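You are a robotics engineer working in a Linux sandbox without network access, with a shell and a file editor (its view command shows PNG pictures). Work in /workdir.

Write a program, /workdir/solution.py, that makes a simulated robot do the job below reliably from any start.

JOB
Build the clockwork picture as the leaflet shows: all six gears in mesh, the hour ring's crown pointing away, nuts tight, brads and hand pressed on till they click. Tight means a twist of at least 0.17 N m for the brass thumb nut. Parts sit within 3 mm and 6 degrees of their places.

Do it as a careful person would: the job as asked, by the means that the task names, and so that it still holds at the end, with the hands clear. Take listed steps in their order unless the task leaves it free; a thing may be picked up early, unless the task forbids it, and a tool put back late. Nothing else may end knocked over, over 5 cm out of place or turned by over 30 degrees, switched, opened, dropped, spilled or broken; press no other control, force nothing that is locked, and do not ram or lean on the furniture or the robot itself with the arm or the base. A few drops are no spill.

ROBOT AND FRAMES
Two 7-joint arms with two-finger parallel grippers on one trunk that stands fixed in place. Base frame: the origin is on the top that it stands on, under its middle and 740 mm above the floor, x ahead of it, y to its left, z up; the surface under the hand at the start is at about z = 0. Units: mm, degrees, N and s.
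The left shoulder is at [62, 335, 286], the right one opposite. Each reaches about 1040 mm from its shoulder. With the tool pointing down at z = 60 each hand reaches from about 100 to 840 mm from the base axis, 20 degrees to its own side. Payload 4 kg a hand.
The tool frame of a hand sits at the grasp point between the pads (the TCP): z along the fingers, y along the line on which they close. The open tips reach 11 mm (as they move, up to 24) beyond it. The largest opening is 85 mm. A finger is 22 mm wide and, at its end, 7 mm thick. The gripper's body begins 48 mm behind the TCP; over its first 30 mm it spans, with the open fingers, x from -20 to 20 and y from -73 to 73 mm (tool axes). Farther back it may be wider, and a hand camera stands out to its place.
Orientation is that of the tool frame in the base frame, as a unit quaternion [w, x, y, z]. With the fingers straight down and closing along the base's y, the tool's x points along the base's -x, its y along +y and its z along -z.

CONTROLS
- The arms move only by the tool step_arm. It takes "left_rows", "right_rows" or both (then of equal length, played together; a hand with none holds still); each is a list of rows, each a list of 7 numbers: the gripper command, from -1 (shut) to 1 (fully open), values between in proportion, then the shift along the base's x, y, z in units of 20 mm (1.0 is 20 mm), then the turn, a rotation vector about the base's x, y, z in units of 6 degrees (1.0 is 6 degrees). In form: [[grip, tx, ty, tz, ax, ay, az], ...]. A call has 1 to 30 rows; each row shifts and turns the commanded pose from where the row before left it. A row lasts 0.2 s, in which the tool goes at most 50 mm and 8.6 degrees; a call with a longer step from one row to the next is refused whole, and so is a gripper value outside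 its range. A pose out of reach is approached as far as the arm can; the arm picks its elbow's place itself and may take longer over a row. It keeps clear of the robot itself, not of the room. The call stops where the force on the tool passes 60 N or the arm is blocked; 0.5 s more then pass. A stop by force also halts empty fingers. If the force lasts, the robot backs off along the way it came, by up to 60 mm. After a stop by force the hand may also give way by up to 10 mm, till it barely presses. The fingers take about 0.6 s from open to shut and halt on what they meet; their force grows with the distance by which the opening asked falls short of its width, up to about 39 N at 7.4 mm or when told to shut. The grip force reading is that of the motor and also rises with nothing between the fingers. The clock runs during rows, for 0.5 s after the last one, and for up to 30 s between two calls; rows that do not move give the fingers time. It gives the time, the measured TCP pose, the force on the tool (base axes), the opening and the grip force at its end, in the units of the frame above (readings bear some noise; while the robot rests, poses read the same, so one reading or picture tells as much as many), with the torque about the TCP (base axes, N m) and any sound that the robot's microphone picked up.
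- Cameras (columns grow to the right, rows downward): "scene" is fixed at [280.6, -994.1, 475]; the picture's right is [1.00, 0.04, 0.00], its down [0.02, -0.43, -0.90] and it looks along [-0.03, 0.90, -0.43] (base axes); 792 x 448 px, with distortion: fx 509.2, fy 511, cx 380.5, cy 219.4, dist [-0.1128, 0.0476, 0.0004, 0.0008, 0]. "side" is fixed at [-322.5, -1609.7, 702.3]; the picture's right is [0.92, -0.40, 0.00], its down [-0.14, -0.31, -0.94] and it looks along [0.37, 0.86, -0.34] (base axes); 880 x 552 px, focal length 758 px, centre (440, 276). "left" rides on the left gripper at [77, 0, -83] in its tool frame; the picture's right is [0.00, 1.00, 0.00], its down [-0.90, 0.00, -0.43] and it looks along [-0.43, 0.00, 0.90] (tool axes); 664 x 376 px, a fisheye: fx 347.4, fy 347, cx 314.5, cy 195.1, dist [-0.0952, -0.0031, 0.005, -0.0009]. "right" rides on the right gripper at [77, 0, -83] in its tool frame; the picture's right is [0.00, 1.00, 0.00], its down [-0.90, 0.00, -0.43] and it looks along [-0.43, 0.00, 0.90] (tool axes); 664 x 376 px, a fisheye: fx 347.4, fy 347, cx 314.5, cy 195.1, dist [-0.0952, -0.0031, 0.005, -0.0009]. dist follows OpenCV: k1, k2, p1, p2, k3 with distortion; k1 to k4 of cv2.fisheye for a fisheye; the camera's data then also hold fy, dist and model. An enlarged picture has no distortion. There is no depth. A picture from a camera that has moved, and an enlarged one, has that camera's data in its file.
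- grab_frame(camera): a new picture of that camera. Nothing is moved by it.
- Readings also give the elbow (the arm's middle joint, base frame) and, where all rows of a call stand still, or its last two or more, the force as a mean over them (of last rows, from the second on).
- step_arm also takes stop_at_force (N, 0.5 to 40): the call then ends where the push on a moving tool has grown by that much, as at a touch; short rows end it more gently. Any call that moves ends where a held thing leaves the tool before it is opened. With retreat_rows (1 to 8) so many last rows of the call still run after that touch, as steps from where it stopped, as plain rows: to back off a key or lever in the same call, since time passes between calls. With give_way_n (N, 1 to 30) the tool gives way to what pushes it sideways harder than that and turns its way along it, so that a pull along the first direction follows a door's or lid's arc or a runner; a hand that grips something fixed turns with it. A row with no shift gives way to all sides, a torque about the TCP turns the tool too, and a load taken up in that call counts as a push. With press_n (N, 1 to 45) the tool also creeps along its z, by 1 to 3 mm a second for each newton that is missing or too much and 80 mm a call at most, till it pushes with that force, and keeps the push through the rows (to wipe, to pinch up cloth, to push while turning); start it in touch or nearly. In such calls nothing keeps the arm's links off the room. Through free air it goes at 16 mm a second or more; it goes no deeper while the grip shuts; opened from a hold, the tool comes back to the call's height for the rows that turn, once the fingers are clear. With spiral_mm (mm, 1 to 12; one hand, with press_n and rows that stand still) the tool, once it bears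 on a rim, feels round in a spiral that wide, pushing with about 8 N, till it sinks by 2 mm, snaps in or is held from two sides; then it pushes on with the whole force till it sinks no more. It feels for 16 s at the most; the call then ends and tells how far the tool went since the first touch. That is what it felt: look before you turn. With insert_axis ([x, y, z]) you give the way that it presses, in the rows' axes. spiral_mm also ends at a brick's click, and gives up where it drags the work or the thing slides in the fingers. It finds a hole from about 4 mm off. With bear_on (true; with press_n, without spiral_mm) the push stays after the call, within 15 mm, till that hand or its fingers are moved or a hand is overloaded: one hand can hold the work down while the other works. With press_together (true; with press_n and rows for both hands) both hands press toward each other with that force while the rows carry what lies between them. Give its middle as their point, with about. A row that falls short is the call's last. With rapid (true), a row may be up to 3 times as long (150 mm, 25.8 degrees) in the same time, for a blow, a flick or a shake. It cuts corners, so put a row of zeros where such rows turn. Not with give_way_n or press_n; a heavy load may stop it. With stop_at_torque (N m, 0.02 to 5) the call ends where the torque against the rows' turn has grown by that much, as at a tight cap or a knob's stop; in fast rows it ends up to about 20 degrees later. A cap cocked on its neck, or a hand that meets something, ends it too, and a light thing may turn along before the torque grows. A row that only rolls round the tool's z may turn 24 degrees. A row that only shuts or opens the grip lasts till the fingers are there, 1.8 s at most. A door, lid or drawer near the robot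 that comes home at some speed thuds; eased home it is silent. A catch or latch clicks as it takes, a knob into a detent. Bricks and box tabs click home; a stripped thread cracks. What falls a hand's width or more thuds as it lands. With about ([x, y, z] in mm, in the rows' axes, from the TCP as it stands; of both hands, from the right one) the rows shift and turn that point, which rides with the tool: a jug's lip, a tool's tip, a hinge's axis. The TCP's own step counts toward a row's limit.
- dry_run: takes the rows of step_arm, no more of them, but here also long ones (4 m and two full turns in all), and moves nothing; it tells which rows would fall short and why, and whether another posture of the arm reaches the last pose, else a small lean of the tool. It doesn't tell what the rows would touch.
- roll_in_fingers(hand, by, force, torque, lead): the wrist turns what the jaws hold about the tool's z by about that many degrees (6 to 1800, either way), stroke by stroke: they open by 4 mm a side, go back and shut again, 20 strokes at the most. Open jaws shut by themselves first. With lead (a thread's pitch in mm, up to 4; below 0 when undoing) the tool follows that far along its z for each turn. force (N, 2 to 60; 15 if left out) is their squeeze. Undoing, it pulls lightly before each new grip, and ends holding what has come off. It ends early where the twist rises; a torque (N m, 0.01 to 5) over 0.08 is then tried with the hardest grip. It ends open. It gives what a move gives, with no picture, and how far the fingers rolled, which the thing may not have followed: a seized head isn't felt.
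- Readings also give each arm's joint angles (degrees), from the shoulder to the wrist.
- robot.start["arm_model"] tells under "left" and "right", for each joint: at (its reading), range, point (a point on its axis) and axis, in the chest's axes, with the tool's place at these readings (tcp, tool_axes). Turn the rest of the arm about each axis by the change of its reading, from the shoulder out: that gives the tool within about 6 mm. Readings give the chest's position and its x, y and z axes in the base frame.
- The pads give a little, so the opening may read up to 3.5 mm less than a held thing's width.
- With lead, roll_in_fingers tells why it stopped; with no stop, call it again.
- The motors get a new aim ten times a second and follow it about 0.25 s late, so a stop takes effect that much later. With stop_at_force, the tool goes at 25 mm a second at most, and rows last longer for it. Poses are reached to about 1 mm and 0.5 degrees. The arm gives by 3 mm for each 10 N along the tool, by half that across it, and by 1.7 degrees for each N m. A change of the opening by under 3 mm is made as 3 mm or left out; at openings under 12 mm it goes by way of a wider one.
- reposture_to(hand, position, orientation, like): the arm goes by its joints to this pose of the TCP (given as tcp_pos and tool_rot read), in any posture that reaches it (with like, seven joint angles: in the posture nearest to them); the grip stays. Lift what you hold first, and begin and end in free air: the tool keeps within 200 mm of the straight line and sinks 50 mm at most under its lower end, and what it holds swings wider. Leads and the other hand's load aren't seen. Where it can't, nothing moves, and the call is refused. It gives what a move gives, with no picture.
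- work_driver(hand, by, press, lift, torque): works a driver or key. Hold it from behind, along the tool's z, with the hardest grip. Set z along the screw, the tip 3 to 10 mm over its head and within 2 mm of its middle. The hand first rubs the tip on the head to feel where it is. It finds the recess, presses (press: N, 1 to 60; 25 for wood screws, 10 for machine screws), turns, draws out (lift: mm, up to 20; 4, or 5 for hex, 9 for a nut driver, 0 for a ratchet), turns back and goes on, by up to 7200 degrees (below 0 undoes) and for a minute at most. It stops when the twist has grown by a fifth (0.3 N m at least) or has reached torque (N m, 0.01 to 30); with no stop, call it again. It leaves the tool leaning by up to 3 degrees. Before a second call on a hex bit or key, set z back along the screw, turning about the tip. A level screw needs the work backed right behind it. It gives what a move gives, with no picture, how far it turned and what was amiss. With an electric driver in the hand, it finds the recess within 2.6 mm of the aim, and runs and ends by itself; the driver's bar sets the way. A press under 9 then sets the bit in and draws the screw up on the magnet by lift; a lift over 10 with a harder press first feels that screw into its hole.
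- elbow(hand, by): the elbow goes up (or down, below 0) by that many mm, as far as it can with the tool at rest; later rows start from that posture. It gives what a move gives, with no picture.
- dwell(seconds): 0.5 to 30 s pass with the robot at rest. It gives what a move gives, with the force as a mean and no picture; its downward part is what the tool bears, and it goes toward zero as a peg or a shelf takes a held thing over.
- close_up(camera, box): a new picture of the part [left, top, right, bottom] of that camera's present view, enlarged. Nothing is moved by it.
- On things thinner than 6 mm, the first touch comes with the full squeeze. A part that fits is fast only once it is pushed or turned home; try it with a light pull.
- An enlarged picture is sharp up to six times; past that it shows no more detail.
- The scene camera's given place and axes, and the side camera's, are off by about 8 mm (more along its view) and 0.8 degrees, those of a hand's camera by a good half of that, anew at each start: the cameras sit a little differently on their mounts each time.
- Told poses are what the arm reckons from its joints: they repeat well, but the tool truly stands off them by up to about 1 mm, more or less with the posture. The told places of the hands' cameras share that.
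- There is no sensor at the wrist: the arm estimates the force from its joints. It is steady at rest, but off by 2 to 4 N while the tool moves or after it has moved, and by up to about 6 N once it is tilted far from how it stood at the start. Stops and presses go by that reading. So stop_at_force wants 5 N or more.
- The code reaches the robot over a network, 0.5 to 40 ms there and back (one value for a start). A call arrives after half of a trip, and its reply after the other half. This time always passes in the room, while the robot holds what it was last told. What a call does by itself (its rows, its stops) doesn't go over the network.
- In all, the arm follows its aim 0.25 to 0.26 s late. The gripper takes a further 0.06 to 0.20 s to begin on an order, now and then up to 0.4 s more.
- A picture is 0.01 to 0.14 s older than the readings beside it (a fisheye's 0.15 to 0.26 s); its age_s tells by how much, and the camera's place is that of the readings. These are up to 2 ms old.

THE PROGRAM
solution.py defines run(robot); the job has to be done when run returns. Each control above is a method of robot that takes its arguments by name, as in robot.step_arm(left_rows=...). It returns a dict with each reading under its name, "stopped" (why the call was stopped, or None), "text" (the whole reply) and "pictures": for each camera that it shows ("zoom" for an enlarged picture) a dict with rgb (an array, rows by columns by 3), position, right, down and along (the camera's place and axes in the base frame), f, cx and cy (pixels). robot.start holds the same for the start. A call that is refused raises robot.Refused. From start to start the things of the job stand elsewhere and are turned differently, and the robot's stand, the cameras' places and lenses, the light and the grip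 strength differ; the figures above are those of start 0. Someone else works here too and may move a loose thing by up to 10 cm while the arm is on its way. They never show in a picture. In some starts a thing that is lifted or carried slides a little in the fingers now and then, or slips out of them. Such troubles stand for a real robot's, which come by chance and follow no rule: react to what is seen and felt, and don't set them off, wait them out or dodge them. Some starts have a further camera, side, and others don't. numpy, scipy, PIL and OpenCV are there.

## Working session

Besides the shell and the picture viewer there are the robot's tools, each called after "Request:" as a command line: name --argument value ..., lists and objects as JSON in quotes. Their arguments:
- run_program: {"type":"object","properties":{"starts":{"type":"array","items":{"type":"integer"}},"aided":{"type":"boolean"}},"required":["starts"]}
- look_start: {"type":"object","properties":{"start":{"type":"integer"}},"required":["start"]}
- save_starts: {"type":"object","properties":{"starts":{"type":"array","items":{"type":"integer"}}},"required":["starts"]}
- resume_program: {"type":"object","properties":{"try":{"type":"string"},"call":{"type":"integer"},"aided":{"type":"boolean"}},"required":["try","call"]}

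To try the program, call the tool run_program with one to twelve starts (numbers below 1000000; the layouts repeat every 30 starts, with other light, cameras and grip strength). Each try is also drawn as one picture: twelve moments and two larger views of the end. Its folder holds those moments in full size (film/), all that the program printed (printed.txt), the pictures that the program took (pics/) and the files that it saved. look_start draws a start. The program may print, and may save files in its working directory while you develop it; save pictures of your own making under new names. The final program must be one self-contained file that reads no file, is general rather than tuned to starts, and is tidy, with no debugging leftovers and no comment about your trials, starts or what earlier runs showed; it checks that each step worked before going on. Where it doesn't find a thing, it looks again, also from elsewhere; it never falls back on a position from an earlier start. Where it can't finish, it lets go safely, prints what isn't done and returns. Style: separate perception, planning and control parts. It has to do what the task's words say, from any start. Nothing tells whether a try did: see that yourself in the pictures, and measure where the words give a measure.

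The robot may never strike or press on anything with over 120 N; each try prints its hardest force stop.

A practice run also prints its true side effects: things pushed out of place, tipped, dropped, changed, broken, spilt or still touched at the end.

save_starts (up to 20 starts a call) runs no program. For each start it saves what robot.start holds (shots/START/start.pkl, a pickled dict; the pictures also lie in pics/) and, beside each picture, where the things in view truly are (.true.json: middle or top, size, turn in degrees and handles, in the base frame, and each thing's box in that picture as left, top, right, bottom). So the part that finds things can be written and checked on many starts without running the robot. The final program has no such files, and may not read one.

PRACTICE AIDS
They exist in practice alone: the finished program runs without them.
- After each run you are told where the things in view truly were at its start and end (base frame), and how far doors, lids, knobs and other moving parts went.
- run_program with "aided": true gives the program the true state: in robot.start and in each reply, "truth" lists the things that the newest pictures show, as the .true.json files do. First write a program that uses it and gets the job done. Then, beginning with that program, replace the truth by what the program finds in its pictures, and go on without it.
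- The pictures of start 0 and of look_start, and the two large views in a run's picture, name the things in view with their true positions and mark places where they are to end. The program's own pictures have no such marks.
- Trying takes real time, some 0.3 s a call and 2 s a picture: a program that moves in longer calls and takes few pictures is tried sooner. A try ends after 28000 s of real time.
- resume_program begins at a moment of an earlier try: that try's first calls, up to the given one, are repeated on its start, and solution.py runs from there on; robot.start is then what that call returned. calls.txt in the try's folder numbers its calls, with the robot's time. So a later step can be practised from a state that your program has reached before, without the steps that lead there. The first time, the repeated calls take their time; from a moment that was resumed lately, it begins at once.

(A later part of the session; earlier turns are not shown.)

```bash
cd /workdir && cat src/d_scene.py src/e_reach.py
```

```text
def tealness(view, blur):
    red, green, _ = cv2.split(cv2.GaussianBlur(view.rgb.astype(np.float32), (0, 0), blur))
    return (green - red) / (green + red + 10)


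def teal_share(view, full):
    """From 0 for what is as teal as the table to 1 for what is more so by full."""
    teal = tealness(view, 1.0)
    return np.clip((teal - np.median(teal[view.usable > 0]) - 0.03) / full, 0, 1).astype(np.float32)


def rough_board(views):
    """The board's pose to within a centimetre, from its teal face; None if it is not in view."""
    step, margin, best = 4.0, 4, (0.55, None)
    inside = np.ones((2 * int(BOARD_HALF[1] / step) + 1, 2 * int(BOARD_HALF[0] / step) + 1), np.float32)
    pattern = np.pad(inside, margin, constant_values=-1) / inside.size
    shares = [teal_share(view, 0.2) for view in views]
    for yaw in range(-45, 46, 2):
        frame = upright([350, 0, BOARD_TOP], yaw)
        total, count = 0, 1e-3
        for view, share in zip(views, shares):
            pixels = view.plane(frame, (360, 520), step)
            total, count = total + view.sample(share, pixels) * view.sees(pixels), count + view.sees(pixels)
        scores = cv2.matchTemplate((total / count).astype(np.float32), pattern, cv2.TM_CCORR)
        _, score, _, cell = cv2.minMaxLoc(scores)
        if score > best[0]:
            best = (score, frame @ upright([*(np.array(cell) - (np.array(scores.shape[::-1]) - 1) / 2) * step, 0]))
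    return best[1]


def find_dots(view, board, margin):
    """Small copper dots on the board's face, as points in the board's frame."""
    step = 0.35
    pixels = view.plane(board, BOARD_HALF + margin, step)
    flat = cv2.GaussianBlur(-view.sample(tealness(view, 0.6), pixels), (0, 0), 0.5 / step)
    ring = cv2.circle(np.zeros((21, 21), np.uint8), (10, 10), 9, 1)
    lift = (flat - cv2.dilate(flat, ring)) * cv2.erode(view.sees(pixels).astype(np.uint8), ring)
    peaks = (lift > 0.05) & (flat == cv2.dilate(flat, np.ones((9, 9), np.uint8)))
    dots = []
    for row, column in np.argwhere(peaks[8:-8, 8:-8]) + 8:
        patch = flat[row - 8:row + 9, column - 8:column + 9]
        moments = cv2.moments(np.clip(patch - flat[row, column] + 0.7 * lift[row, column], 0, 0.35 * lift[row, column]))
        cell = np.array([column, row]) - 8 + np.array([moments["m10"], moments["m01"]]) / moments["m00"]
        dots.append([*(cell - (np.array(flat.shape[::-1]) - 1) / 2) * step, 0])
    return np.array(dots).reshape(-1, 3)


def find_rivets(view, board, rough=False):
    """The rivets that show, as their points in the board's frame and their pixels."""
    reach = 30 if rough else 6
    dots = find_dots(view, board, reach)
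    best = (0, [], [])
    for size, yaw in itertools.product(np.arange(0.93, 1.07, 0.01), range(-5, 6)) if rough else [(1, 0)]:
        offsets = (dots[None] - apply(upright(np.zeros(3), yaw), RIVETS * size)[:, None]).reshape(-1, 3)
        pairs = np.flatnonzero(np.linalg.norm(offsets, axis=1) < reach)
        votes = np.clip(1 - (np.linalg.norm(offsets[pairs, None] - offsets[pairs], axis=2) / 2.5) ** 2, 0, 1)
        if len(pairs) and votes.sum(axis=1).max() > best[0]:
            best = (votes.sum(axis=1).max(), *np.divmod(pairs[votes[votes.sum(axis=1).argmax()] > 0], len(dots)))
    return RIVETS[best[1]], view.project(apply(board, dots[best[2]]))


def rivet_misses(view, board, points, pixels):
    """How far the seen rivets lie from those of this board pose, in tenths of a mm."""
    return 10 * (view.project(apply(board, points)) - pixels).ravel() / view.scale(board[:3, 3])


def fit_board(view, board):
    """The board's pose as this picture shows it, near the given one; None if too few rivets show."""
    points, pixels = find_rivets(view, board)
    if len(points) < 3:
        return None
    slack = np.array([1.5, 1.5, 0.4, 0.12, 0.12, 0.5])
    fit = least_squares(lambda change: np.r_[rivet_misses(view, nudged(board, change), points, pixels), change / slack],
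                        np.zeros(6), loss="soft_l1", f_scale=2.0)
    return nudged(board, fit.x)


def calibrate(sightings, board):
    """The camera's true seat on the hand and the board's pose, from rivets seen from several sides."""
    def board_at(values):
        return nudged(board, [*values[6:8], 0, 0, 0, values[8]])

    def misses(values):
        seats = values[:6] + values[9:].reshape(-1, 6) * [0.3, 0.3, 0.3, 0.06, 0.06, 0.06]
        seen = [rivet_misses(view.at(nudged(view.told, seat)), board_at(values), points, pixels)
                for (view, points, pixels), seat in zip(sightings, seats)]
        return np.concatenate(seen + [values[9:], values[:6] / [8, 8, 8, 0.6, 0.6, 0.6]])

    values = least_squares(misses, np.zeros(9 + 6 * len(sightings))).x
    fit = least_squares(misses, values, loss="soft_l1", f_scale=2.0)
    return nudged(np.eye(4), fit.x[:6]), board_at(fit.x), float(np.sqrt(np.mean(np.minimum(fit.fun ** 2, 100)))) / 10


def find_leaflet(views):
    """The leaflet's pose, from the teal patches printed on it; None if it is not in view."""
    step = 6.0
    pattern = np.full((int(LEAFLET_LENGTH / step), int(LEAFLET_WIDTH / step) + 1), -1, np.float32)
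    for left, right, top, bottom in np.round(np.array(LEAFLET_PATCHES) / step).astype(int):
        pattern[top:bottom, left:right] = 1
    slope = np.array([np.sin(np.radians(LEAFLET_LEAN)), 0, np.cos(np.radians(LEAFLET_LEAN))])
    face = pose_of(slope * LEAFLET_LENGTH / 2, np.c_[[0, -1, 0], -slope, np.cross([0, 1, 0], slope)])
    shares = [teal_share(view, 0.06) for view in views]

    def slide(distance, yaw):
        frame, scores = upright(heading(yaw) * distance, yaw), 0
        for view, share in zip(views, shares):
            pixels = view.plane(frame @ face, (900, LEAFLET_LENGTH / 2), step)[:len(pattern)]
            scores += cv2.matchTemplate(view.sample(share, pixels) * view.sees(pixels), pattern, cv2.TM_CCORR)[0]
        side = ((len(scores) - 1) / 2 - scores.argmax()) * step
        return float(scores.max()) / (pattern > 0).sum(), distance, yaw, frame @ upright([0, side, 0])

    best = max((slide(distance, yaw) for distance in range(380, 660, 16) for yaw in range(-40, 41, 5)),
               key=lambda found: found[0])
    best = max((slide(best[1] + further, best[2] + yaw) for further in range(-12, 13, 3) for yaw in range(-4, 5)),
               key=lambda found: found[0])
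    trace("leaflet", best[0])
    return best[3] if best[0] > 0.4 else None


def easel_corners(leaflet, margin):
    back, top = (LEAFLET_LENGTH + margin) * heading(90 - LEAFLET_LEAN)[:2]
    sides = (-LEAFLET_WIDTH / 2 - margin, LEAFLET_WIDTH / 2 + margin)
    return apply(leaflet, np.vstack([box_points((-margin, EASEL_DEPTH + margin), sides, (0,)),
                                     box_points((back - margin, back + margin), sides, (top,))]))


class Chart:
    """A picture as a map of the table."""

    STEP, FRAME = 2.0, upright([340, 0, 5])

    def __init__(self, view):
        pixels = view.plane(self.FRAME, (420, 900), self.STEP)
        sharpness = np.minimum(*(np.linalg.norm(np.gradient(pixels, axis=axis), axis=2) for axis in (0, 1))) / self.STEP
        self.eye, self.rgb = view.eye, view.sample(view.rgb, pixels)
        self.seen = view.sees(pixels) & (sharpness > 0.33)
        core = self.rgb[150:-150, 70:-90][self.seen[150:-150, 70:-90]]
        self.table = np.median(core, axis=0) if len(core) > 500 else None  # the colour of the bare table

    def point(self, cell):
        return apply(self.FRAME, [*(np.array(cell) - (np.array(self.seen.shape[::-1]) - 1) / 2) * self.STEP, 0])

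    def blobs(self):
        """Things that stand free on the table, as middle and radius, the nearest first."""
        flat = np.where(self.seen[..., None], self.rgb, self.table).astype(np.uint8)
        colour = cv2.GaussianBlur(np.log(flat.astype(np.float32) + 8), (0, 0), 0.8)
        contrast = colour - np.log(cv2.medianBlur(flat, 61).astype(np.float32) + 8)
        odd = ((np.abs(contrast).max(axis=2) > 0.25) | (np.ptp(contrast, axis=2) > 0.14)) & self.seen
        odd = cv2.morphologyEx(odd.astype(np.uint8), cv2.MORPH_CLOSE, np.ones((3, 3), np.uint8))
        bare = (np.ptp(colour - np.log(self.table + 8), axis=2) < 0.12) & (odd == 0)
        blobs = []
        for contour in cv2.findContours(odd, cv2.RETR_EXTERNAL, cv2.CHAIN_APPROX_NONE)[0]:
            cell, radius = cv2.minEnclosingCircle(contour)
            area = cv2.contourArea(cv2.convexHull(contour))
            if area * self.STEP ** 2 < 90 or radius * self.STEP > 95 or area < 0.55 * radius ** 2:
                continue
            around = cv2.circle(np.zeros_like(odd), np.round(cell).astype(int), int(radius) + 5, 1, 3) * self.seen > 0
            if bare[around].sum() > 0.65 * around.sum():
                blobs.append((self.point(cell), radius * self.STEP))
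        return sorted(blobs, key=lambda blob: apart(blob[0], self.eye))

    def spots(self, colour, table):
        """Points that have a part's colour, whatever lies round them, the likeliest first."""
        like = np.exp(-colour_miss(self.rgb, table, colour) ** 2 / 4) * self.seen
        like = cv2.GaussianBlur(like.astype(np.float32), (0, 0), 2.2)
        cells = np.argwhere((like > 0.2) & (like == cv2.dilate(like, np.ones((13, 13), np.uint8))))
        trace("    spots", [(self.point(cell[::-1])[:2].round().tolist(), round(float(like[tuple(cell)]), 2)) for cell in sorted(cells, key=lambda cell: -like[tuple(cell)])[:8]])
        return [self.point(cell[::-1]) for cell in sorted(cells, key=lambda cell: -like[tuple(cell)])]

# ======================================================================== planning

UPPER_ARM, FOREARM = 421.0, 314.0
WRIST = 310.0                # from the TCP back to the wrist's centre
STRETCH = (247.0, 712.0)     # how near to and how far from its shoulder the wrist gets
TWIST_LIMIT = 152.0          # how far the last joint may turn from its middle
BEND = (10.0, 110.0)         # how little and how much the wrist may bend
SWING = (-115.0, 135.0)      # how far the arm may swing towards the trunk and outwards
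DOWN = np.diag([-1.0, 1.0, -1.0])


def tool_axes(yaw, tilt=0.0):
    """Fingers down, the camera looking towards yaw, the wrist leaning by tilt to the camera's side."""
    return turn(UP * yaw) @ DOWN @ turn([0, -tilt, 0])


class Reach:
    """One arm with its elbow up. A stance is the wrist's bearing, distance and height, the twist and the tilt."""

    def __init__(self, start, side):
        points = start["arm_model"][side]["point"]
        self.shoulder = np.array(start["chest position"]) + [points[0][0], points[0][1], points[1][2]]
        self.sign = 1.0 if side == "left" else -1.0

    def stance(self, pose):
        wrist = apply(pose, [0, 0, -WRIST]) - self.shoulder
        yaw = bearing(pose[:, 1]) - 90
        tilt = np.degrees(np.arctan2(pose[:3, 2] @ heading(yaw), -pose[2, 2]))
        return np.array([bearing(wrist), np.hypot(*wrist[:2]), wrist[2], wrap(yaw - bearing(wrist) - 180), tilt])

    def pose(self, stance):
        angle, distance, height, twist, tilt = stance
        axes = tool_axes(angle + 180 + twist, tilt)
        return pose_of(self.shoulder + heading(angle) * distance + UP * height + axes[:, 2] * WRIST, axes)

    def aloft(self, outwards, distance, height, twist=0.0):
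        """An upright pose, its bearing and twist counted towards the arm's own side."""
        return self.pose([self.sign * outwards, distance, height + WRIST - self.shoulder[2], self.sign * twist, 0])

    def above(self, point, twist, height):
        """An upright pose at this height from which the camera looks at the point."""
        yaw = bearing(point - self.shoulder) + 180 + self.sign * twist
        position = point + heading(yaw) * (55 - 0.25 * height) + UP * (height - point[2])
        stance = self.stance(pose_of(position, tool_axes(yaw)))
        stance[1] = np.clip(stance[1], 255, np.sqrt((STRETCH[1] - 10) ** 2 - stance[2] ** 2))
        stance[3] = np.clip(stance[3], 5 - TWIST_LIMIT, TWIST_LIMIT - 5)
        return self.pose(stance)

    def margin(self, pose):
        """How far the pose lies within reach, and the wrist from its stops; a degree counts as a mm."""
        angle, distance, height, _, _ = self.stance(pose)
        stretch = np.hypot(distance, height)
        droop = (np.arccos(np.clip((stretch ** 2 + FOREARM ** 2 - UPPER_ARM ** 2) / (2 * stretch * FOREARM), -1, 1))
                 - np.arctan2(height, distance))
        forearm = heading(angle) * np.cos(droop) - UP * np.sin(droop)
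        hinge = np.cross(forearm, pose[:3, 2])
        bend = np.degrees(np.arccos(np.clip(forearm @ pose[:3, 2], -1, 1)))
        roll = bearing([hinge @ heading(angle + 90), hinge @ np.cross(forearm, heading(angle + 90))])
        twist = bearing([-hinge @ pose[:3, 1], hinge @ pose[:3, 0]])
        return min(stretch - STRETCH[0], STRETCH[1] - stretch, distance - 170, TWIST_LIMIT - abs(twist),
                   135 - abs(roll), 3 * (bend - BEND[0]), 3 * (BEND[1] - bend),
                   self.sign * angle - SWING[0], SWING[1] - self.sign * angle)

    def joints(self, pose):
        """Roughly the joint angles of this pose."""
        angle, _, _, twist, _ = self.stance(pose)
        return [-self.sign * angle, 15.0, 0.0, 95.0, 0.0, 70.0, -self.sign * twist]

    def sweep(self, start, goal):
        """Poses that swing round the shoulder from start to goal."""
        first, last = self.stance(start), self.stance(goal)
        count = 1 + int(max(np.abs(last - first) * [0.5, 0.04, 0.04, 0.2, 0.3]))
        return [self.pose(first + (last - first) * k / count) for k in range(1, count)] + [goal]
```

```bash
cd /workdir && cat src/f_plan.py
```

```text
@dataclass(eq=False)
class Part:
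    shape: Shape
    pose: np.ndarray
    place: Place = None
    fixed: bool = False                          # whether it has clicked home or borne the twist
    refused: list = field(default_factory=list)  # tool poses that did not get hold of it

    @property
    def middle(self):
        return apply(self.pose, self.shape.waist)

    @property
    def floor(self):
        """The height of its lowest point."""
        return max(self.middle[2] - self.shape.depth(self.pose[:3, :3]), 0)

    @property
    def raised(self):
        return self.floor > BATTEN_TOP / 2

    def width(self, grasp):
        """How wide it is between the fingers: at its grip or, if it has fallen over, at its ends or its waist."""
        if not overturned(self.pose):
            return self.shape.grip_width
        return self.shape.height if abs(grasp[2, 1]) > 0.9 else 2 * self.shape.drums[0][0]

    def posts(self):
        x, y, radius, top = np.array(self.shape.posts, float).T
        middles, (cos, sin) = apply(self.pose, np.c_[x, y, top / 2]), np.abs(heading(lean_of(self.pose))[:2])
        return np.c_[middles[:, :2], np.hypot(radius, sin * top / 2), middles[:, 2] + cos * top / 2 + sin * radius]


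@functools.lru_cache
def hand_balls(opening):
    """Balls (x, y, z, radius) in the tool frame that cover a hand, its camera and its wrist."""
    tip, gap = tip_reach(opening), opening / 2
    balls = [(0, 0, -85, 40), (0, 0, -130, 42), (87, 0, -92, 22), (55, 0, -110, 18), (-58, 0, -97, 22),
             (55, 20, -157, 32), (55, -20, -157, 32)] + [(0, 0, -z, 50) for z in range(180, 331, 50)]
    for side in (-1, 1):
        points = [box_points(np.linspace(-11, 11, 7), side * (gap + np.array([0, 3.5, 7])), (tip,)),
                  box_points((-8, 0, 8), side * (gap + np.array([11, 15])), (tip - 5,)),
                  box_points((-11, 11), side * (gap + np.array([0, 7])), (tip - 12, tip - 25))]
        balls += [(*point, 0) for point in np.vstack(points)]
        balls += [(0, side * (gap + 16), tip - 52, 19), (0, side * 52, -65, 24)]
    return np.array(balls, float)


def post_bodies(posts):
    return [drum_points((x, y), radius + 2, 0, min(top, 300)) for x, y, radius, top in posts]


class Table:
    """What is known to stand on the table."""

    def __init__(self, shoulders):
        self.board = self.leaflet = None
        self.parts, self.strays = [], []
        self.frame = [(*shoulder[:2], 54.0, 350.0) for shoulder in shoulders]
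        self.frame += [(0, 0, 48.0, 105.0), (42, 0, 36.0, 105.0), (0, 0, 30.0, 900.0)]

    def spot(self, point, height):
        """The pose on the board at this point of it and this height above the table."""
        return self.board @ upright([*point, height - BOARD_TOP])

    def loose(self, shape):
        return [part for part in self.parts if part.shape is shape and part.place is None]

    def complete(self, shape):
        return sum(part.shape is shape for part in self.parts) >= KIT[shape]

    def add(self, part):
        """A part of a kind that is complete has been moved: the nearest one known is taken to be it."""
        same = sorted(self.loose(part.shape), key=lambda other: apart(other.middle, part.middle))
        if same and (self.complete(part.shape) or apart(same[0].middle, part.middle) < 10):
            self.parts.remove(same[0])
        if not self.complete(part.shape):
            self.parts.append(part)
        if part.shape is RING and part.raised and not self.strays:
            self.strays = [(x, y, 7.0, BATTEN_TOP) for x, y, _ in apply(part.pose, BATTENS)]

    def occupant(self, place):
        return next((part for part in self.parts if part.place is place), None)

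    def move_board(self, board):
        for part in self.parts:
            if part.place is not None:
                part.pose = board @ inverse(self.board) @ part.pose
        self.board = board

    def posts(self, but=None):
        rows = self.frame + self.strays
        if self.board is not None:
            rows += [(*self.spot(pin, 0)[:2, 3], 3.0, 41.0) for pin in PINS]
            rows += [(*self.spot(stud, 0)[:2, 3], 3.5, 50.0) for stud in STUDS]
        return np.vstack([rows] + [part.posts() for part in self.parts if part is not but])

    def bodies(self):
        """The corners of convex bodies that cover all of it."""
        xs, ys = np.outer(BOARD_HALF + 13, (-1, 1))
        return post_bodies(self.posts()) + [apply(self.board, box_points(xs, ys, (-BOARD_TOP, 0))),
                                            easel_corners(self.leaflet, 6)]

    def decoys(self, shape):
        """Bodies that cover what might be taken for a part of this kind; of a mounted gear that is its hub."""
        posts = [part.posts()[-1:] if part.place and part.shape in GEARS else part.posts()
                 for part in self.parts if part.shape.colour == shape.colour]
        return post_bodies(np.vstack([self.frame] + posts)) + [easel_corners(self.leaflet, 6)]

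    def footings(self, eye, point, lift):
        """Where a thing may lie whose middle, lift above its footing, is seen from the eye in line with this point."""
        found = []
        for height in [0.0, BOARD_TOP] + [*{round(top) for _, _, radius, top in self.posts() if 15 < radius and top < 50}]:
            spot = eye + (point - eye) * (eye[2] - height - lift) / (eye[2] - point[2]) - UP * lift
            on_board = (np.abs(apply(inverse(self.board), spot)[:2]) < BOARD_HALF).all()
            tops = [round(top) for x, y, radius, top in self.posts() if apart(spot, (x, y)) < radius > 15]
            if height in tops + [BOARD_TOP * on_board]:
                found.append(spot)
        return found

    def room(self, balls, posts):
        """The smallest sideways gap between these balls and anything that reaches up to them."""
        low = balls[:, 2] - balls[:, 3]
        gaps = np.linalg.norm(balls[:, None, :2] - posts[:, :2], axis=2) - posts[:, 2] - balls[:, 3:]
        room = np.min(gaps, where=low[:, None] < posts[:, 3] + 0.5, initial=999.0)
        if self.board is not None:
            over = np.abs(apply(inverse(self.board), balls[:, :3])[:, :2])
            for *half, top in BOARD_BLOCKS:
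                room = np.min((over - half).max(axis=1) - balls[:, 3], where=low < top + 0.5, initial=room)
        if self.leaflet is not None:
            x, y, z = apply(inverse(self.leaflet), balls[:, :3]).T
            cos, sin = heading(LEAFLET_LEAN)[:2]
            gaps = np.max([z * sin - x * cos, np.abs(y) - LEAFLET_WIDTH / 2, z - LEAFLET_LENGTH * cos,
                           x - EASEL_DEPTH], axis=0)
            room = min(room, (gaps - balls[:, 3]).min() - 6)
        return room

    def hand_room(self, pose, opening, posts):
        balls = hand_balls(round(opening))
        return self.room(np.c_[apply(pose, balls[:, :3]), balls[:, 3]], posts)


def route(reach, table, start, goal, opening, load=None):
    """Poses that lead from start to goal within reach and clear of everything; None if there are none."""
    posts = table.posts(but=load) + [0, 0, 0, 12]
    rooms = [table.hand_room(pose, opening, posts) for pose in (start, goal)]
    wanted, margin = min(12.0, min(rooms) - 1), min(-6.0, reach.margin(start) - 1)

    def clear(a, b):
        return all(reach.margin(pose) > margin and table.hand_room(pose, opening, posts) >= wanted
                   for pose in reach.sweep(a, b))

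    def exits(pose):
        found = []
        level = pose_of(pose[:3, 3], tool_axes(bearing(pose[:, 1]) - 90))
        for base, height, distance, swing in itertools.product([pose] + [level] * (lean_of(pose) < 170), (0, 220, 340),
                                                               (999, 420, 280), (0, -15, 15)):
            stance = reach.stance(at_height(base, max(height, pose[2, 3])))
            via = reach.pose([stance[0] + swing, min(stance[1], distance), *stance[2:]])
            if clear(pose, via):
                found.append((np.linalg.norm(via[:3, 3] - pose[:3, 3]), via))
        return found

    if rooms[1] < 0 or reach.margin(goal) < -6:
        return None
    if clear(start, goal):
        return reach.sweep(start, goal)
    detours = sorted(itertools.product(exits(start), exits(goal)), key=lambda two: two[0][0] + two[1][0])
    for (_, out), (_, into) in detours:
        if clear(out, into):
            return reach.sweep(start, out) + reach.sweep(out, into) + reach.sweep(into, goal)
    return None


HOVER = 75.0
PLAY = 8.0  # how much wider than a part the fingers open to let go of it, and at least to take it
ROUND_TURNS = range(0, 360, 15)
TILTS = (0, 12, -12, 20, -20, 28, -28, 2, -2, 35, -35, 42, -42)  # a slight tilt stands for a grip with the pads' end
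LEAVING_TILTS = range(42, -67, -3)


def hub_grasps(shape, tilt):
    """Tool poses in a part's frame that hold it by its middle, with the pads' lower corner when tilted."""
    lead = 6.5 * np.sign(tilt)
    tips = UP * (shape.grip_height + (11 - abs(lead)) * np.sin(np.radians(abs(tilt))))
    reach = np.array([lead, 0, tip_reach(shape.grip_width)])
    yaws = [yaw for yaw in range(0, 360, 10) if shape is not HAND or abs(wrap(yaw, 180)) <= 20]
    return [pose_of(tips - tool_axes(yaw, tilt) @ reach, tool_axes(yaw, tilt)) for yaw in yaws]


def lug_grasps(ring, tilt):
    """Tool poses in the ring's frame that hold it by a lug, under the camera and as deep as the table allows."""
    found = []
    for side, yaw in ((1, 0), (-1, 180)):
        axes = tool_axes(yaw, tilt)
        middle = np.array([side * (LUG + 4.5), 0, RING.height / 2])
        free = apply(ring.pose, middle)[2] - (1.5 if ring.raised else RING.grip_height)
        depth = min(7.0, (free - 11 * abs(axes[2, 0])) / abs(axes[2, 2]))
        if depth + 4.5 * side * axes[0, 2] > 0.4:
            found.append(pose_of(middle + axes[:, 2] * (depth - tip_reach(RING.grip_width)), axes))
    return found


def waist_grasps(part, tilt):
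    """Tool poses in an overturned part's frame that hold it round its waist or by its ends, clear of its footing."""
    cos, sin = heading(abs(tilt))[:2]
    free = part.middle[2] - part.floor - (1.5 if part.raised else 0.7)
    edge = np.clip((free - cos) / sin, 4, 12) if abs(tilt) > 5 else 4.5 if tilt else 11  # from the pads' lower corner
    reach = np.array([np.sign(tilt) * (11 - edge), 0, -min((free - edge * sin) / cos, 5)])
    if part.shape is HAND and not aslant(part.pose):
        yaws = yaw_of(part.pose) + np.array([0, 180])
    elif aslant(part.pose):
        level = abs(lean_of(part.pose) - 90) < 15 and abs(tilt) < 5
        yaws = bearing(part.pose[:, 2]) + np.arange(0, 360, 90 if level and part.shape is not HAND else 180)
    else:
        yaws = ROUND_TURNS
    found = [inverse(part.pose) @ pose_of(part.middle, tool_axes(yaw, tilt)) for yaw in yaws]
    return [grasp @ pose_of(-reach - UP * tip_reach(part.width(grasp))) for grasp in found]


def grasps(part, tilt):
    if part.shape is RING:
        return lug_grasps(part, tilt)
    return waist_grasps(part, tilt) if overturned(part.pose) else hub_grasps(part.shape, tilt)


def unrest(shape, rotation):
    """How far from upright a part stays when set down like this: below 40 it rights itself, below 80 it lies level."""
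    lean, tall = lean_of(rotation), shape.depth(rotation) > 15
    if lean < (74 if tall else 25):
        return lean * (0.1 if tall else 0.6)
    return 40 + abs(lean - 90) if abs(lean - 90) < 12 and not tall else 80


def righting(part, grasp):
    """The unrest and the rotation in which the part is best set down from this grasp."""
    if not overturned(part.pose):
        return 0, np.eye(3)
    options = [(tool_axes(0, tilt) @ grasp[:3, :3].T, 0.05 * abs(tilt) + max(-42 - tilt, 0)) for tilt in LEAVING_TILTS]
    return min(((unrest(part.shape, rotation) + strain, rotation) for rotation, strain in options), key=lambda one: one[0])


def pinch_of(shape, grasp):
    """The point between the pads about which a held part may swing, in the tool's frame."""
    point = [np.sign(grasp[0, 3]) * LUG, 0, RING.height / 2] if shape is RING else UP * (shape.grip_height + 4)
    return apply(inverse(grasp), point)


def merit(reach, table, pose, opening, posts):
    """How comfortably the arm works at this pose, up to 30; below 0 if it cannot."""
    margin = min(reach.margin(pose), reach.margin(moved(pose, UP * HOVER)))
    room = table.hand_room(pose, opening, posts) if margin > 0 else -1
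    return min(room, 16) + min(margin / 2, 14) if room > 2 else -1


def takings(reach, table, part, tilt):
    """The grasps that this arm can take the part with and their merits, the best first."""
    posts, found = table.posts(but=part), []
    for grasp in grasps(part, tilt):
        pose = part.pose @ grasp
        if not any(gap(pose, other) < 22 for other in part.refused):
            found.append((merit(reach, table, pose, part.width(grasp) + PLAY, posts), grasp))
    return sorted((one for one in found if one[0] > 0), key=lambda one: -one[0])


def leavings(reach, table, part, grasp, poses):
    """The poses in which the part may end and their merits with this grasp, the best first."""
    posts, opening = table.posts(but=part), part.width(grasp) + PLAY
    rated = [(merit(reach, table, pose @ grasp, opening, posts), pose) for pose in poses]
    return sorted(rated, key=lambda one: (-round(one[0]), abs(reach.stance(one[1] @ grasp)[3])))


def endings(table, place):
    """The poses in which a part sits rightly in its place; a gear's teeth face the gaps of the one before."""
    shape, seat = place.shape, table.spot(place.point, place.seat)
    if shape in (RING, HAND):
        return [seat]
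    if shape not in GEARS[1:]:
        return [seat @ upright(np.zeros(3), yaw) for yaw in ROUND_TURNS]
    before = table.occupant(STEPS[STEPS.index(place) - 1])
    towards = bearing(seat[:3, 3] - before.pose[:3, 3])
    tooth = towards + 180 + (0.5 - (yaw_of(before.pose) - towards) / before.shape.period) * shape.period
    return [upright(seat[:3, 3], yaw) for yaw in np.arange(0, 359, shape.period) + tooth]


def sits_right(table, place, pose):
    offset = inverse(table.spot(place.point, place.seat)) @ pose
    askew = abs(yaw_of(offset)) if place.shape.period == 360 else 0
    high = offset[2, 3] > (1.5 if place.shape is NUT else 2.6)
    return np.hypot(*offset[:2, 3]) < 2.5 and not high and lean_of(offset) < 4 and askew < 5


def plan_fitting(reaches, table, part, place):
    """The merit, arm and grasp that bring the part to its place in one go; None if there is none."""
    best = None
    tilts = () if overturned(part.pose) else TILTS[:7] if part.shape is RING else (0,)
    for reach, tilt in itertools.product(reaches, tilts):
        bonus = -0.3 * abs(tilt) - apart(part.middle, reach.shoulder) / 150
        for taking, grasp in takings(reach, table, part, tilt):
            if best and taking + bonus <= best[0]:
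                break
            leaving = leavings(reach, table, part, grasp, endings(table, place))[0][0]
            if leaving > 0 and (best is None or min(taking, leaving) + bonus > best[0]):
                best = (min(taking, leaving) + bonus, reach, grasp)
    return best


def plan_fetching(reaches, table, part):
    """The merit, arm and grasp that take the part from where it lies, and right it most; None if there is none."""
    options = []
    for reach, tilt in itertools.product(reaches, TILTS):
        strain = 0.4 * abs(tilt) + 3 * (tilt != 0) + apart(part.middle, reach.shoulder) / 300
        options += [(taking - strain - righting(part, grasp)[0], reach, grasp)
                    for taking, grasp in takings(reach, table, part, tilt)[:4]]
    return max(options, key=lambda option: option[0], default=None)


def prospect(reaches, table, part, pose, place):
    """How well the work would go on with the part set down in this pose."""
    left = unrest(part.shape, pose[:3, :3])
    lying, part.pose = part.pose, pose if left >= 40 else upright([*pose[:2, 3], 0], yaw_of(pose))
    plan = plan_fetching(reaches, table, part) if left >= 40 else plan_fitting(reaches, table, part, place)
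    part.pose = lying
    return max(plan[0] + (left - 12) * (left >= 40), 0) if plan else 0


def plan_resting(reaches, reach, table, part, grasp, attitude, place):
    """A free pose on the table for the held part, from which it can be brought to its place if there is such a pose."""
    posts, fallen = table.posts(but=part), overturned(part.pose)
    spots = [table.spot(point[:2], 0)[:3, 3] for point in box_points(range(-210, 151, 30), range(-420, 421, 30), (0,))]
    clearance = max(part.shape.radius, fallen * part.width(grasp)) + 22
    spots = [spot for spot in spots if table.room(np.array([[*spot, clearance]]), posts) > 0]
    spots.sort(key=lambda spot: apart(spot, part.middle) + apart(spot, table.board[:3, 3]))
    best = (-1, None)
    for spot in spots:
        poses = [part.shape.lying(spot, turn(UP * yaw) @ attitude) for yaw in ROUND_TURNS]
        for leaving, pose in leavings(reach, table, part, grasp, poses)[:6 if overturned(attitude) else 1]:
            if leaving > max(best[0], 0):
                ahead = prospect(reaches, table, part, pose, place) if place else leaving
                best = max(best, (min(leaving, ahead), pose), key=lambda one: one[0])
        if best[0] > 17:
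            break
    return best[1]
```

```bash
cd /workdir && cat src/g_control.py
```

```text
# ======================================================================== control

ROW_SHIFT, ROW_TURN, CALL_ROWS = 20.0, 6.0, 30
FULL_OPENING = 85.0


class Setback(Exception):
    """Something did not go as planned, and may be tried anew."""


class Arm:
    """Moves one arm and takes pictures with its camera."""

    def __init__(self, robot, side):
        self.robot, self.side = robot, side
        self.reach = Reach(robot.start, side)
        self.reading = robot.start
        self.aim, self.rests = self.pose, 1
        self.jaws = 1.0
        self.clicked = False  # whether a click was heard since this was last cleared
        self.cramped = False  # whether its posture has kept it from following
        self.mount = np.eye(4)
        self.lens = self.look()
        self.seat = inverse(self.pose) @ self.lens.told

    @property
    def pose(self):
        w, x, y, z = self.reading[self.side + "_tool_rot"]
        return pose_of(self.reading[self.side + "_tcp_pos"], Rotation.from_quat([x, y, z, w]).as_matrix())

    @property
    def opening(self):
        return self.reading[self.side + "_opening"]

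    @property
    def span(self):
        """The widest that the jaws stand during the next move."""
        return max(self.opening, (self.jaws + 1) * FULL_OPENING / 2)

    @property
    def twist(self):
        """The twist of its stance, counted on past half a turn as the last joint has gone."""
        joint = -self.reach.sign * self.reading[self.side + "_joint angles"][6]
        return joint + wrap(self.reach.stance(self.aim)[3] - joint)

    def note(self, reading, as_aimed=False):
        """Keeps the commanded pose in step with the readings, averaging out their scatter; returns what went wrong."""
        self.reading = reading
        self.clicked |= any(sound in str(reading.get("heard")) for sound in ("snap", "click"))
        miss = gap(self.aim, self.pose)
        trace("    MISS", miss, reading["text"][:700]) if as_aimed and miss > 25 else None
        self.rests = min(self.rests + 1, 6) if as_aimed and miss < 3 else 1
        shift, spin = difference(self.aim, self.pose)
        self.aim = pose_of(self.aim[:3, 3] + shift / self.rests, turn(spin / self.rests) @ self.aim[:3, :3])
        if as_aimed and miss > 25:
            self.cramped = True
            return "it fell short"
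        return reading["stopped"]

    def play(self, steps, **options):
        """Sends steps of shift and turn; returns why they were stopped, if they were."""
        for first in range(0, len(steps), CALL_ROWS):
            rows = []
            for shift, spin in steps[first:first + CALL_ROWS]:
                rows.append([self.jaws, *(shift / ROW_SHIFT).tolist(), *(spin / ROW_TURN).tolist()])
                self.aim = pose_of(self.aim[:3, 3] + shift, turn(spin) @ self.aim[:3, :3])
            reading = self.robot.step_arm(**{self.side + "_rows": rows}, **options)
            stopped = self.note(reading, not reading["stopped"] and "press_n" not in options)
            if stopped:
                return stopped
        return None

    def follow(self, poses, pace=40.0, **options):
        """Goes through these poses, at most pace mm to a row."""
        steps, here = [], self.aim
        for pose in poses:
            shift, spin = difference(here, pose)
            count = 1 + int(max(np.linalg.norm(shift) / pace, np.linalg.norm(spin) / 8))
            steps, here = steps + [(shift / count, spin / count)] * count, pose
        return self.play(merged(steps, pace) + still(2), **options)

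    def go(self, poses, pace=40.0):
        """Follows poses in free air and checks that it got there; a small miss is made good."""
        stopped = self.follow(poses, pace)
        if not stopped and 3 <= gap(poses[-1], self.pose) < 25:
            stopped = self.follow(poses[-1:], pace)
        if stopped or gap(poses[-1], self.pose) >= 3:
            raise Setback(f"the {self.side} arm did not get there: {stopped or 'out of reach'}")

    def feel(self, goal, pace, force=8.0):
        """Goes slowly towards the goal till it touches something; returns how far above the goal it ends."""
        self.follow([goal], pace, stop_at_force=force)
        trace("    feel", self.pose[:3, 3] - goal[:3, 3], self.reading[self.side + "_wrist_force"], str(self.reading["stopped"])[:70])
        return self.pose[2, 3] - goal[2, 3]

    def press(self, force, rows=5, **options):
        return self.play(still(rows), press_n=force, **options)

    def set_jaws(self, opening):
        self.jaws = float(np.clip(2 * opening / FULL_OPENING - 1, -1, 1))

    def grip(self, opening):
        self.set_jaws(opening)
        self.play(still(1))

    def roll(self, angle, torque):
        """Screws down what lies between the fingers; returns how far they rolled and whether the torque came."""
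        stopped = self.note(self.robot.roll_in_fingers(hand=self.side, by=float(angle), lead=THREAD_PITCH, torque=torque))
        self.set_jaws(self.opening)
        trace("    roll", angle, torque, self.pose[:3, 3], self.reading.get("fingers rolled"), self.reading.get("strokes"), stopped, self.reach.stance(self.pose))
        if stopped and "twist" not in stopped:
            raise Setback(f"the {self.side} hand could not turn the nut: {stopped}")
        return self.reading["fingers rolled"], bool(stopped)

    def reposture(self, pose):
        x, y, z, w = Rotation.from_matrix(pose[:3, :3]).as_quat().tolist()
        self.note(self.robot.reposture_to(hand=self.side, position=pose[:3, 3].tolist(), orientation=[w, x, y, z],
                                          like=self.reach.joints(pose)))
        self.cramped = False

    def view(self, reading, name):
        fingers = [apply(self.pose, body) for body in finger_bodies(self.opening)]
        return View(reading["pictures"][name], self.mount).without(fingers)

    def look(self):
        return self.view(self.robot.grab_frame(camera=self.side), self.side)

    def look_at(self, points):
        """An enlarged picture of as much of these points as is in view."""
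        pixels = self.lens.at(self.pose @ self.seat @ self.mount).project(points)
        size = np.array(self.lens.rgb.shape[1::-1])
        low, high = (np.clip(corner, 0, size) for corner in (pixels.min(axis=0) - 6, pixels.max(axis=0) + 6))
        if min(high - low) < 16:
            raise Setback(f"the {self.side} camera does not face what it should see")
        half = np.maximum((high - low) / 2, 40)
        middle = np.clip((high + low) / 2, half, size - half)
        box = np.round([*(middle - half), *(middle + half)]).astype(int).tolist()
        return self.view(self.robot.close_up(camera=self.side, box=box), "zoom")


def still(count):
    return [(np.zeros(3), np.zeros(3))] * count


def merged(steps, pace):
    """Joins neighbouring steps as long as they fit into one row."""
    joined = steps[:1]
    for shift, spin in steps[1:]:
        both = (joined[-1][0] + shift, turn_vector(turn(spin) @ turn(joined[-1][1])))
        if np.linalg.norm(both[0]) <= pace and np.linalg.norm(both[1]) <= 8:
            joined[-1] = both
        else:
            joined.append((shift, spin))
    return joined
```

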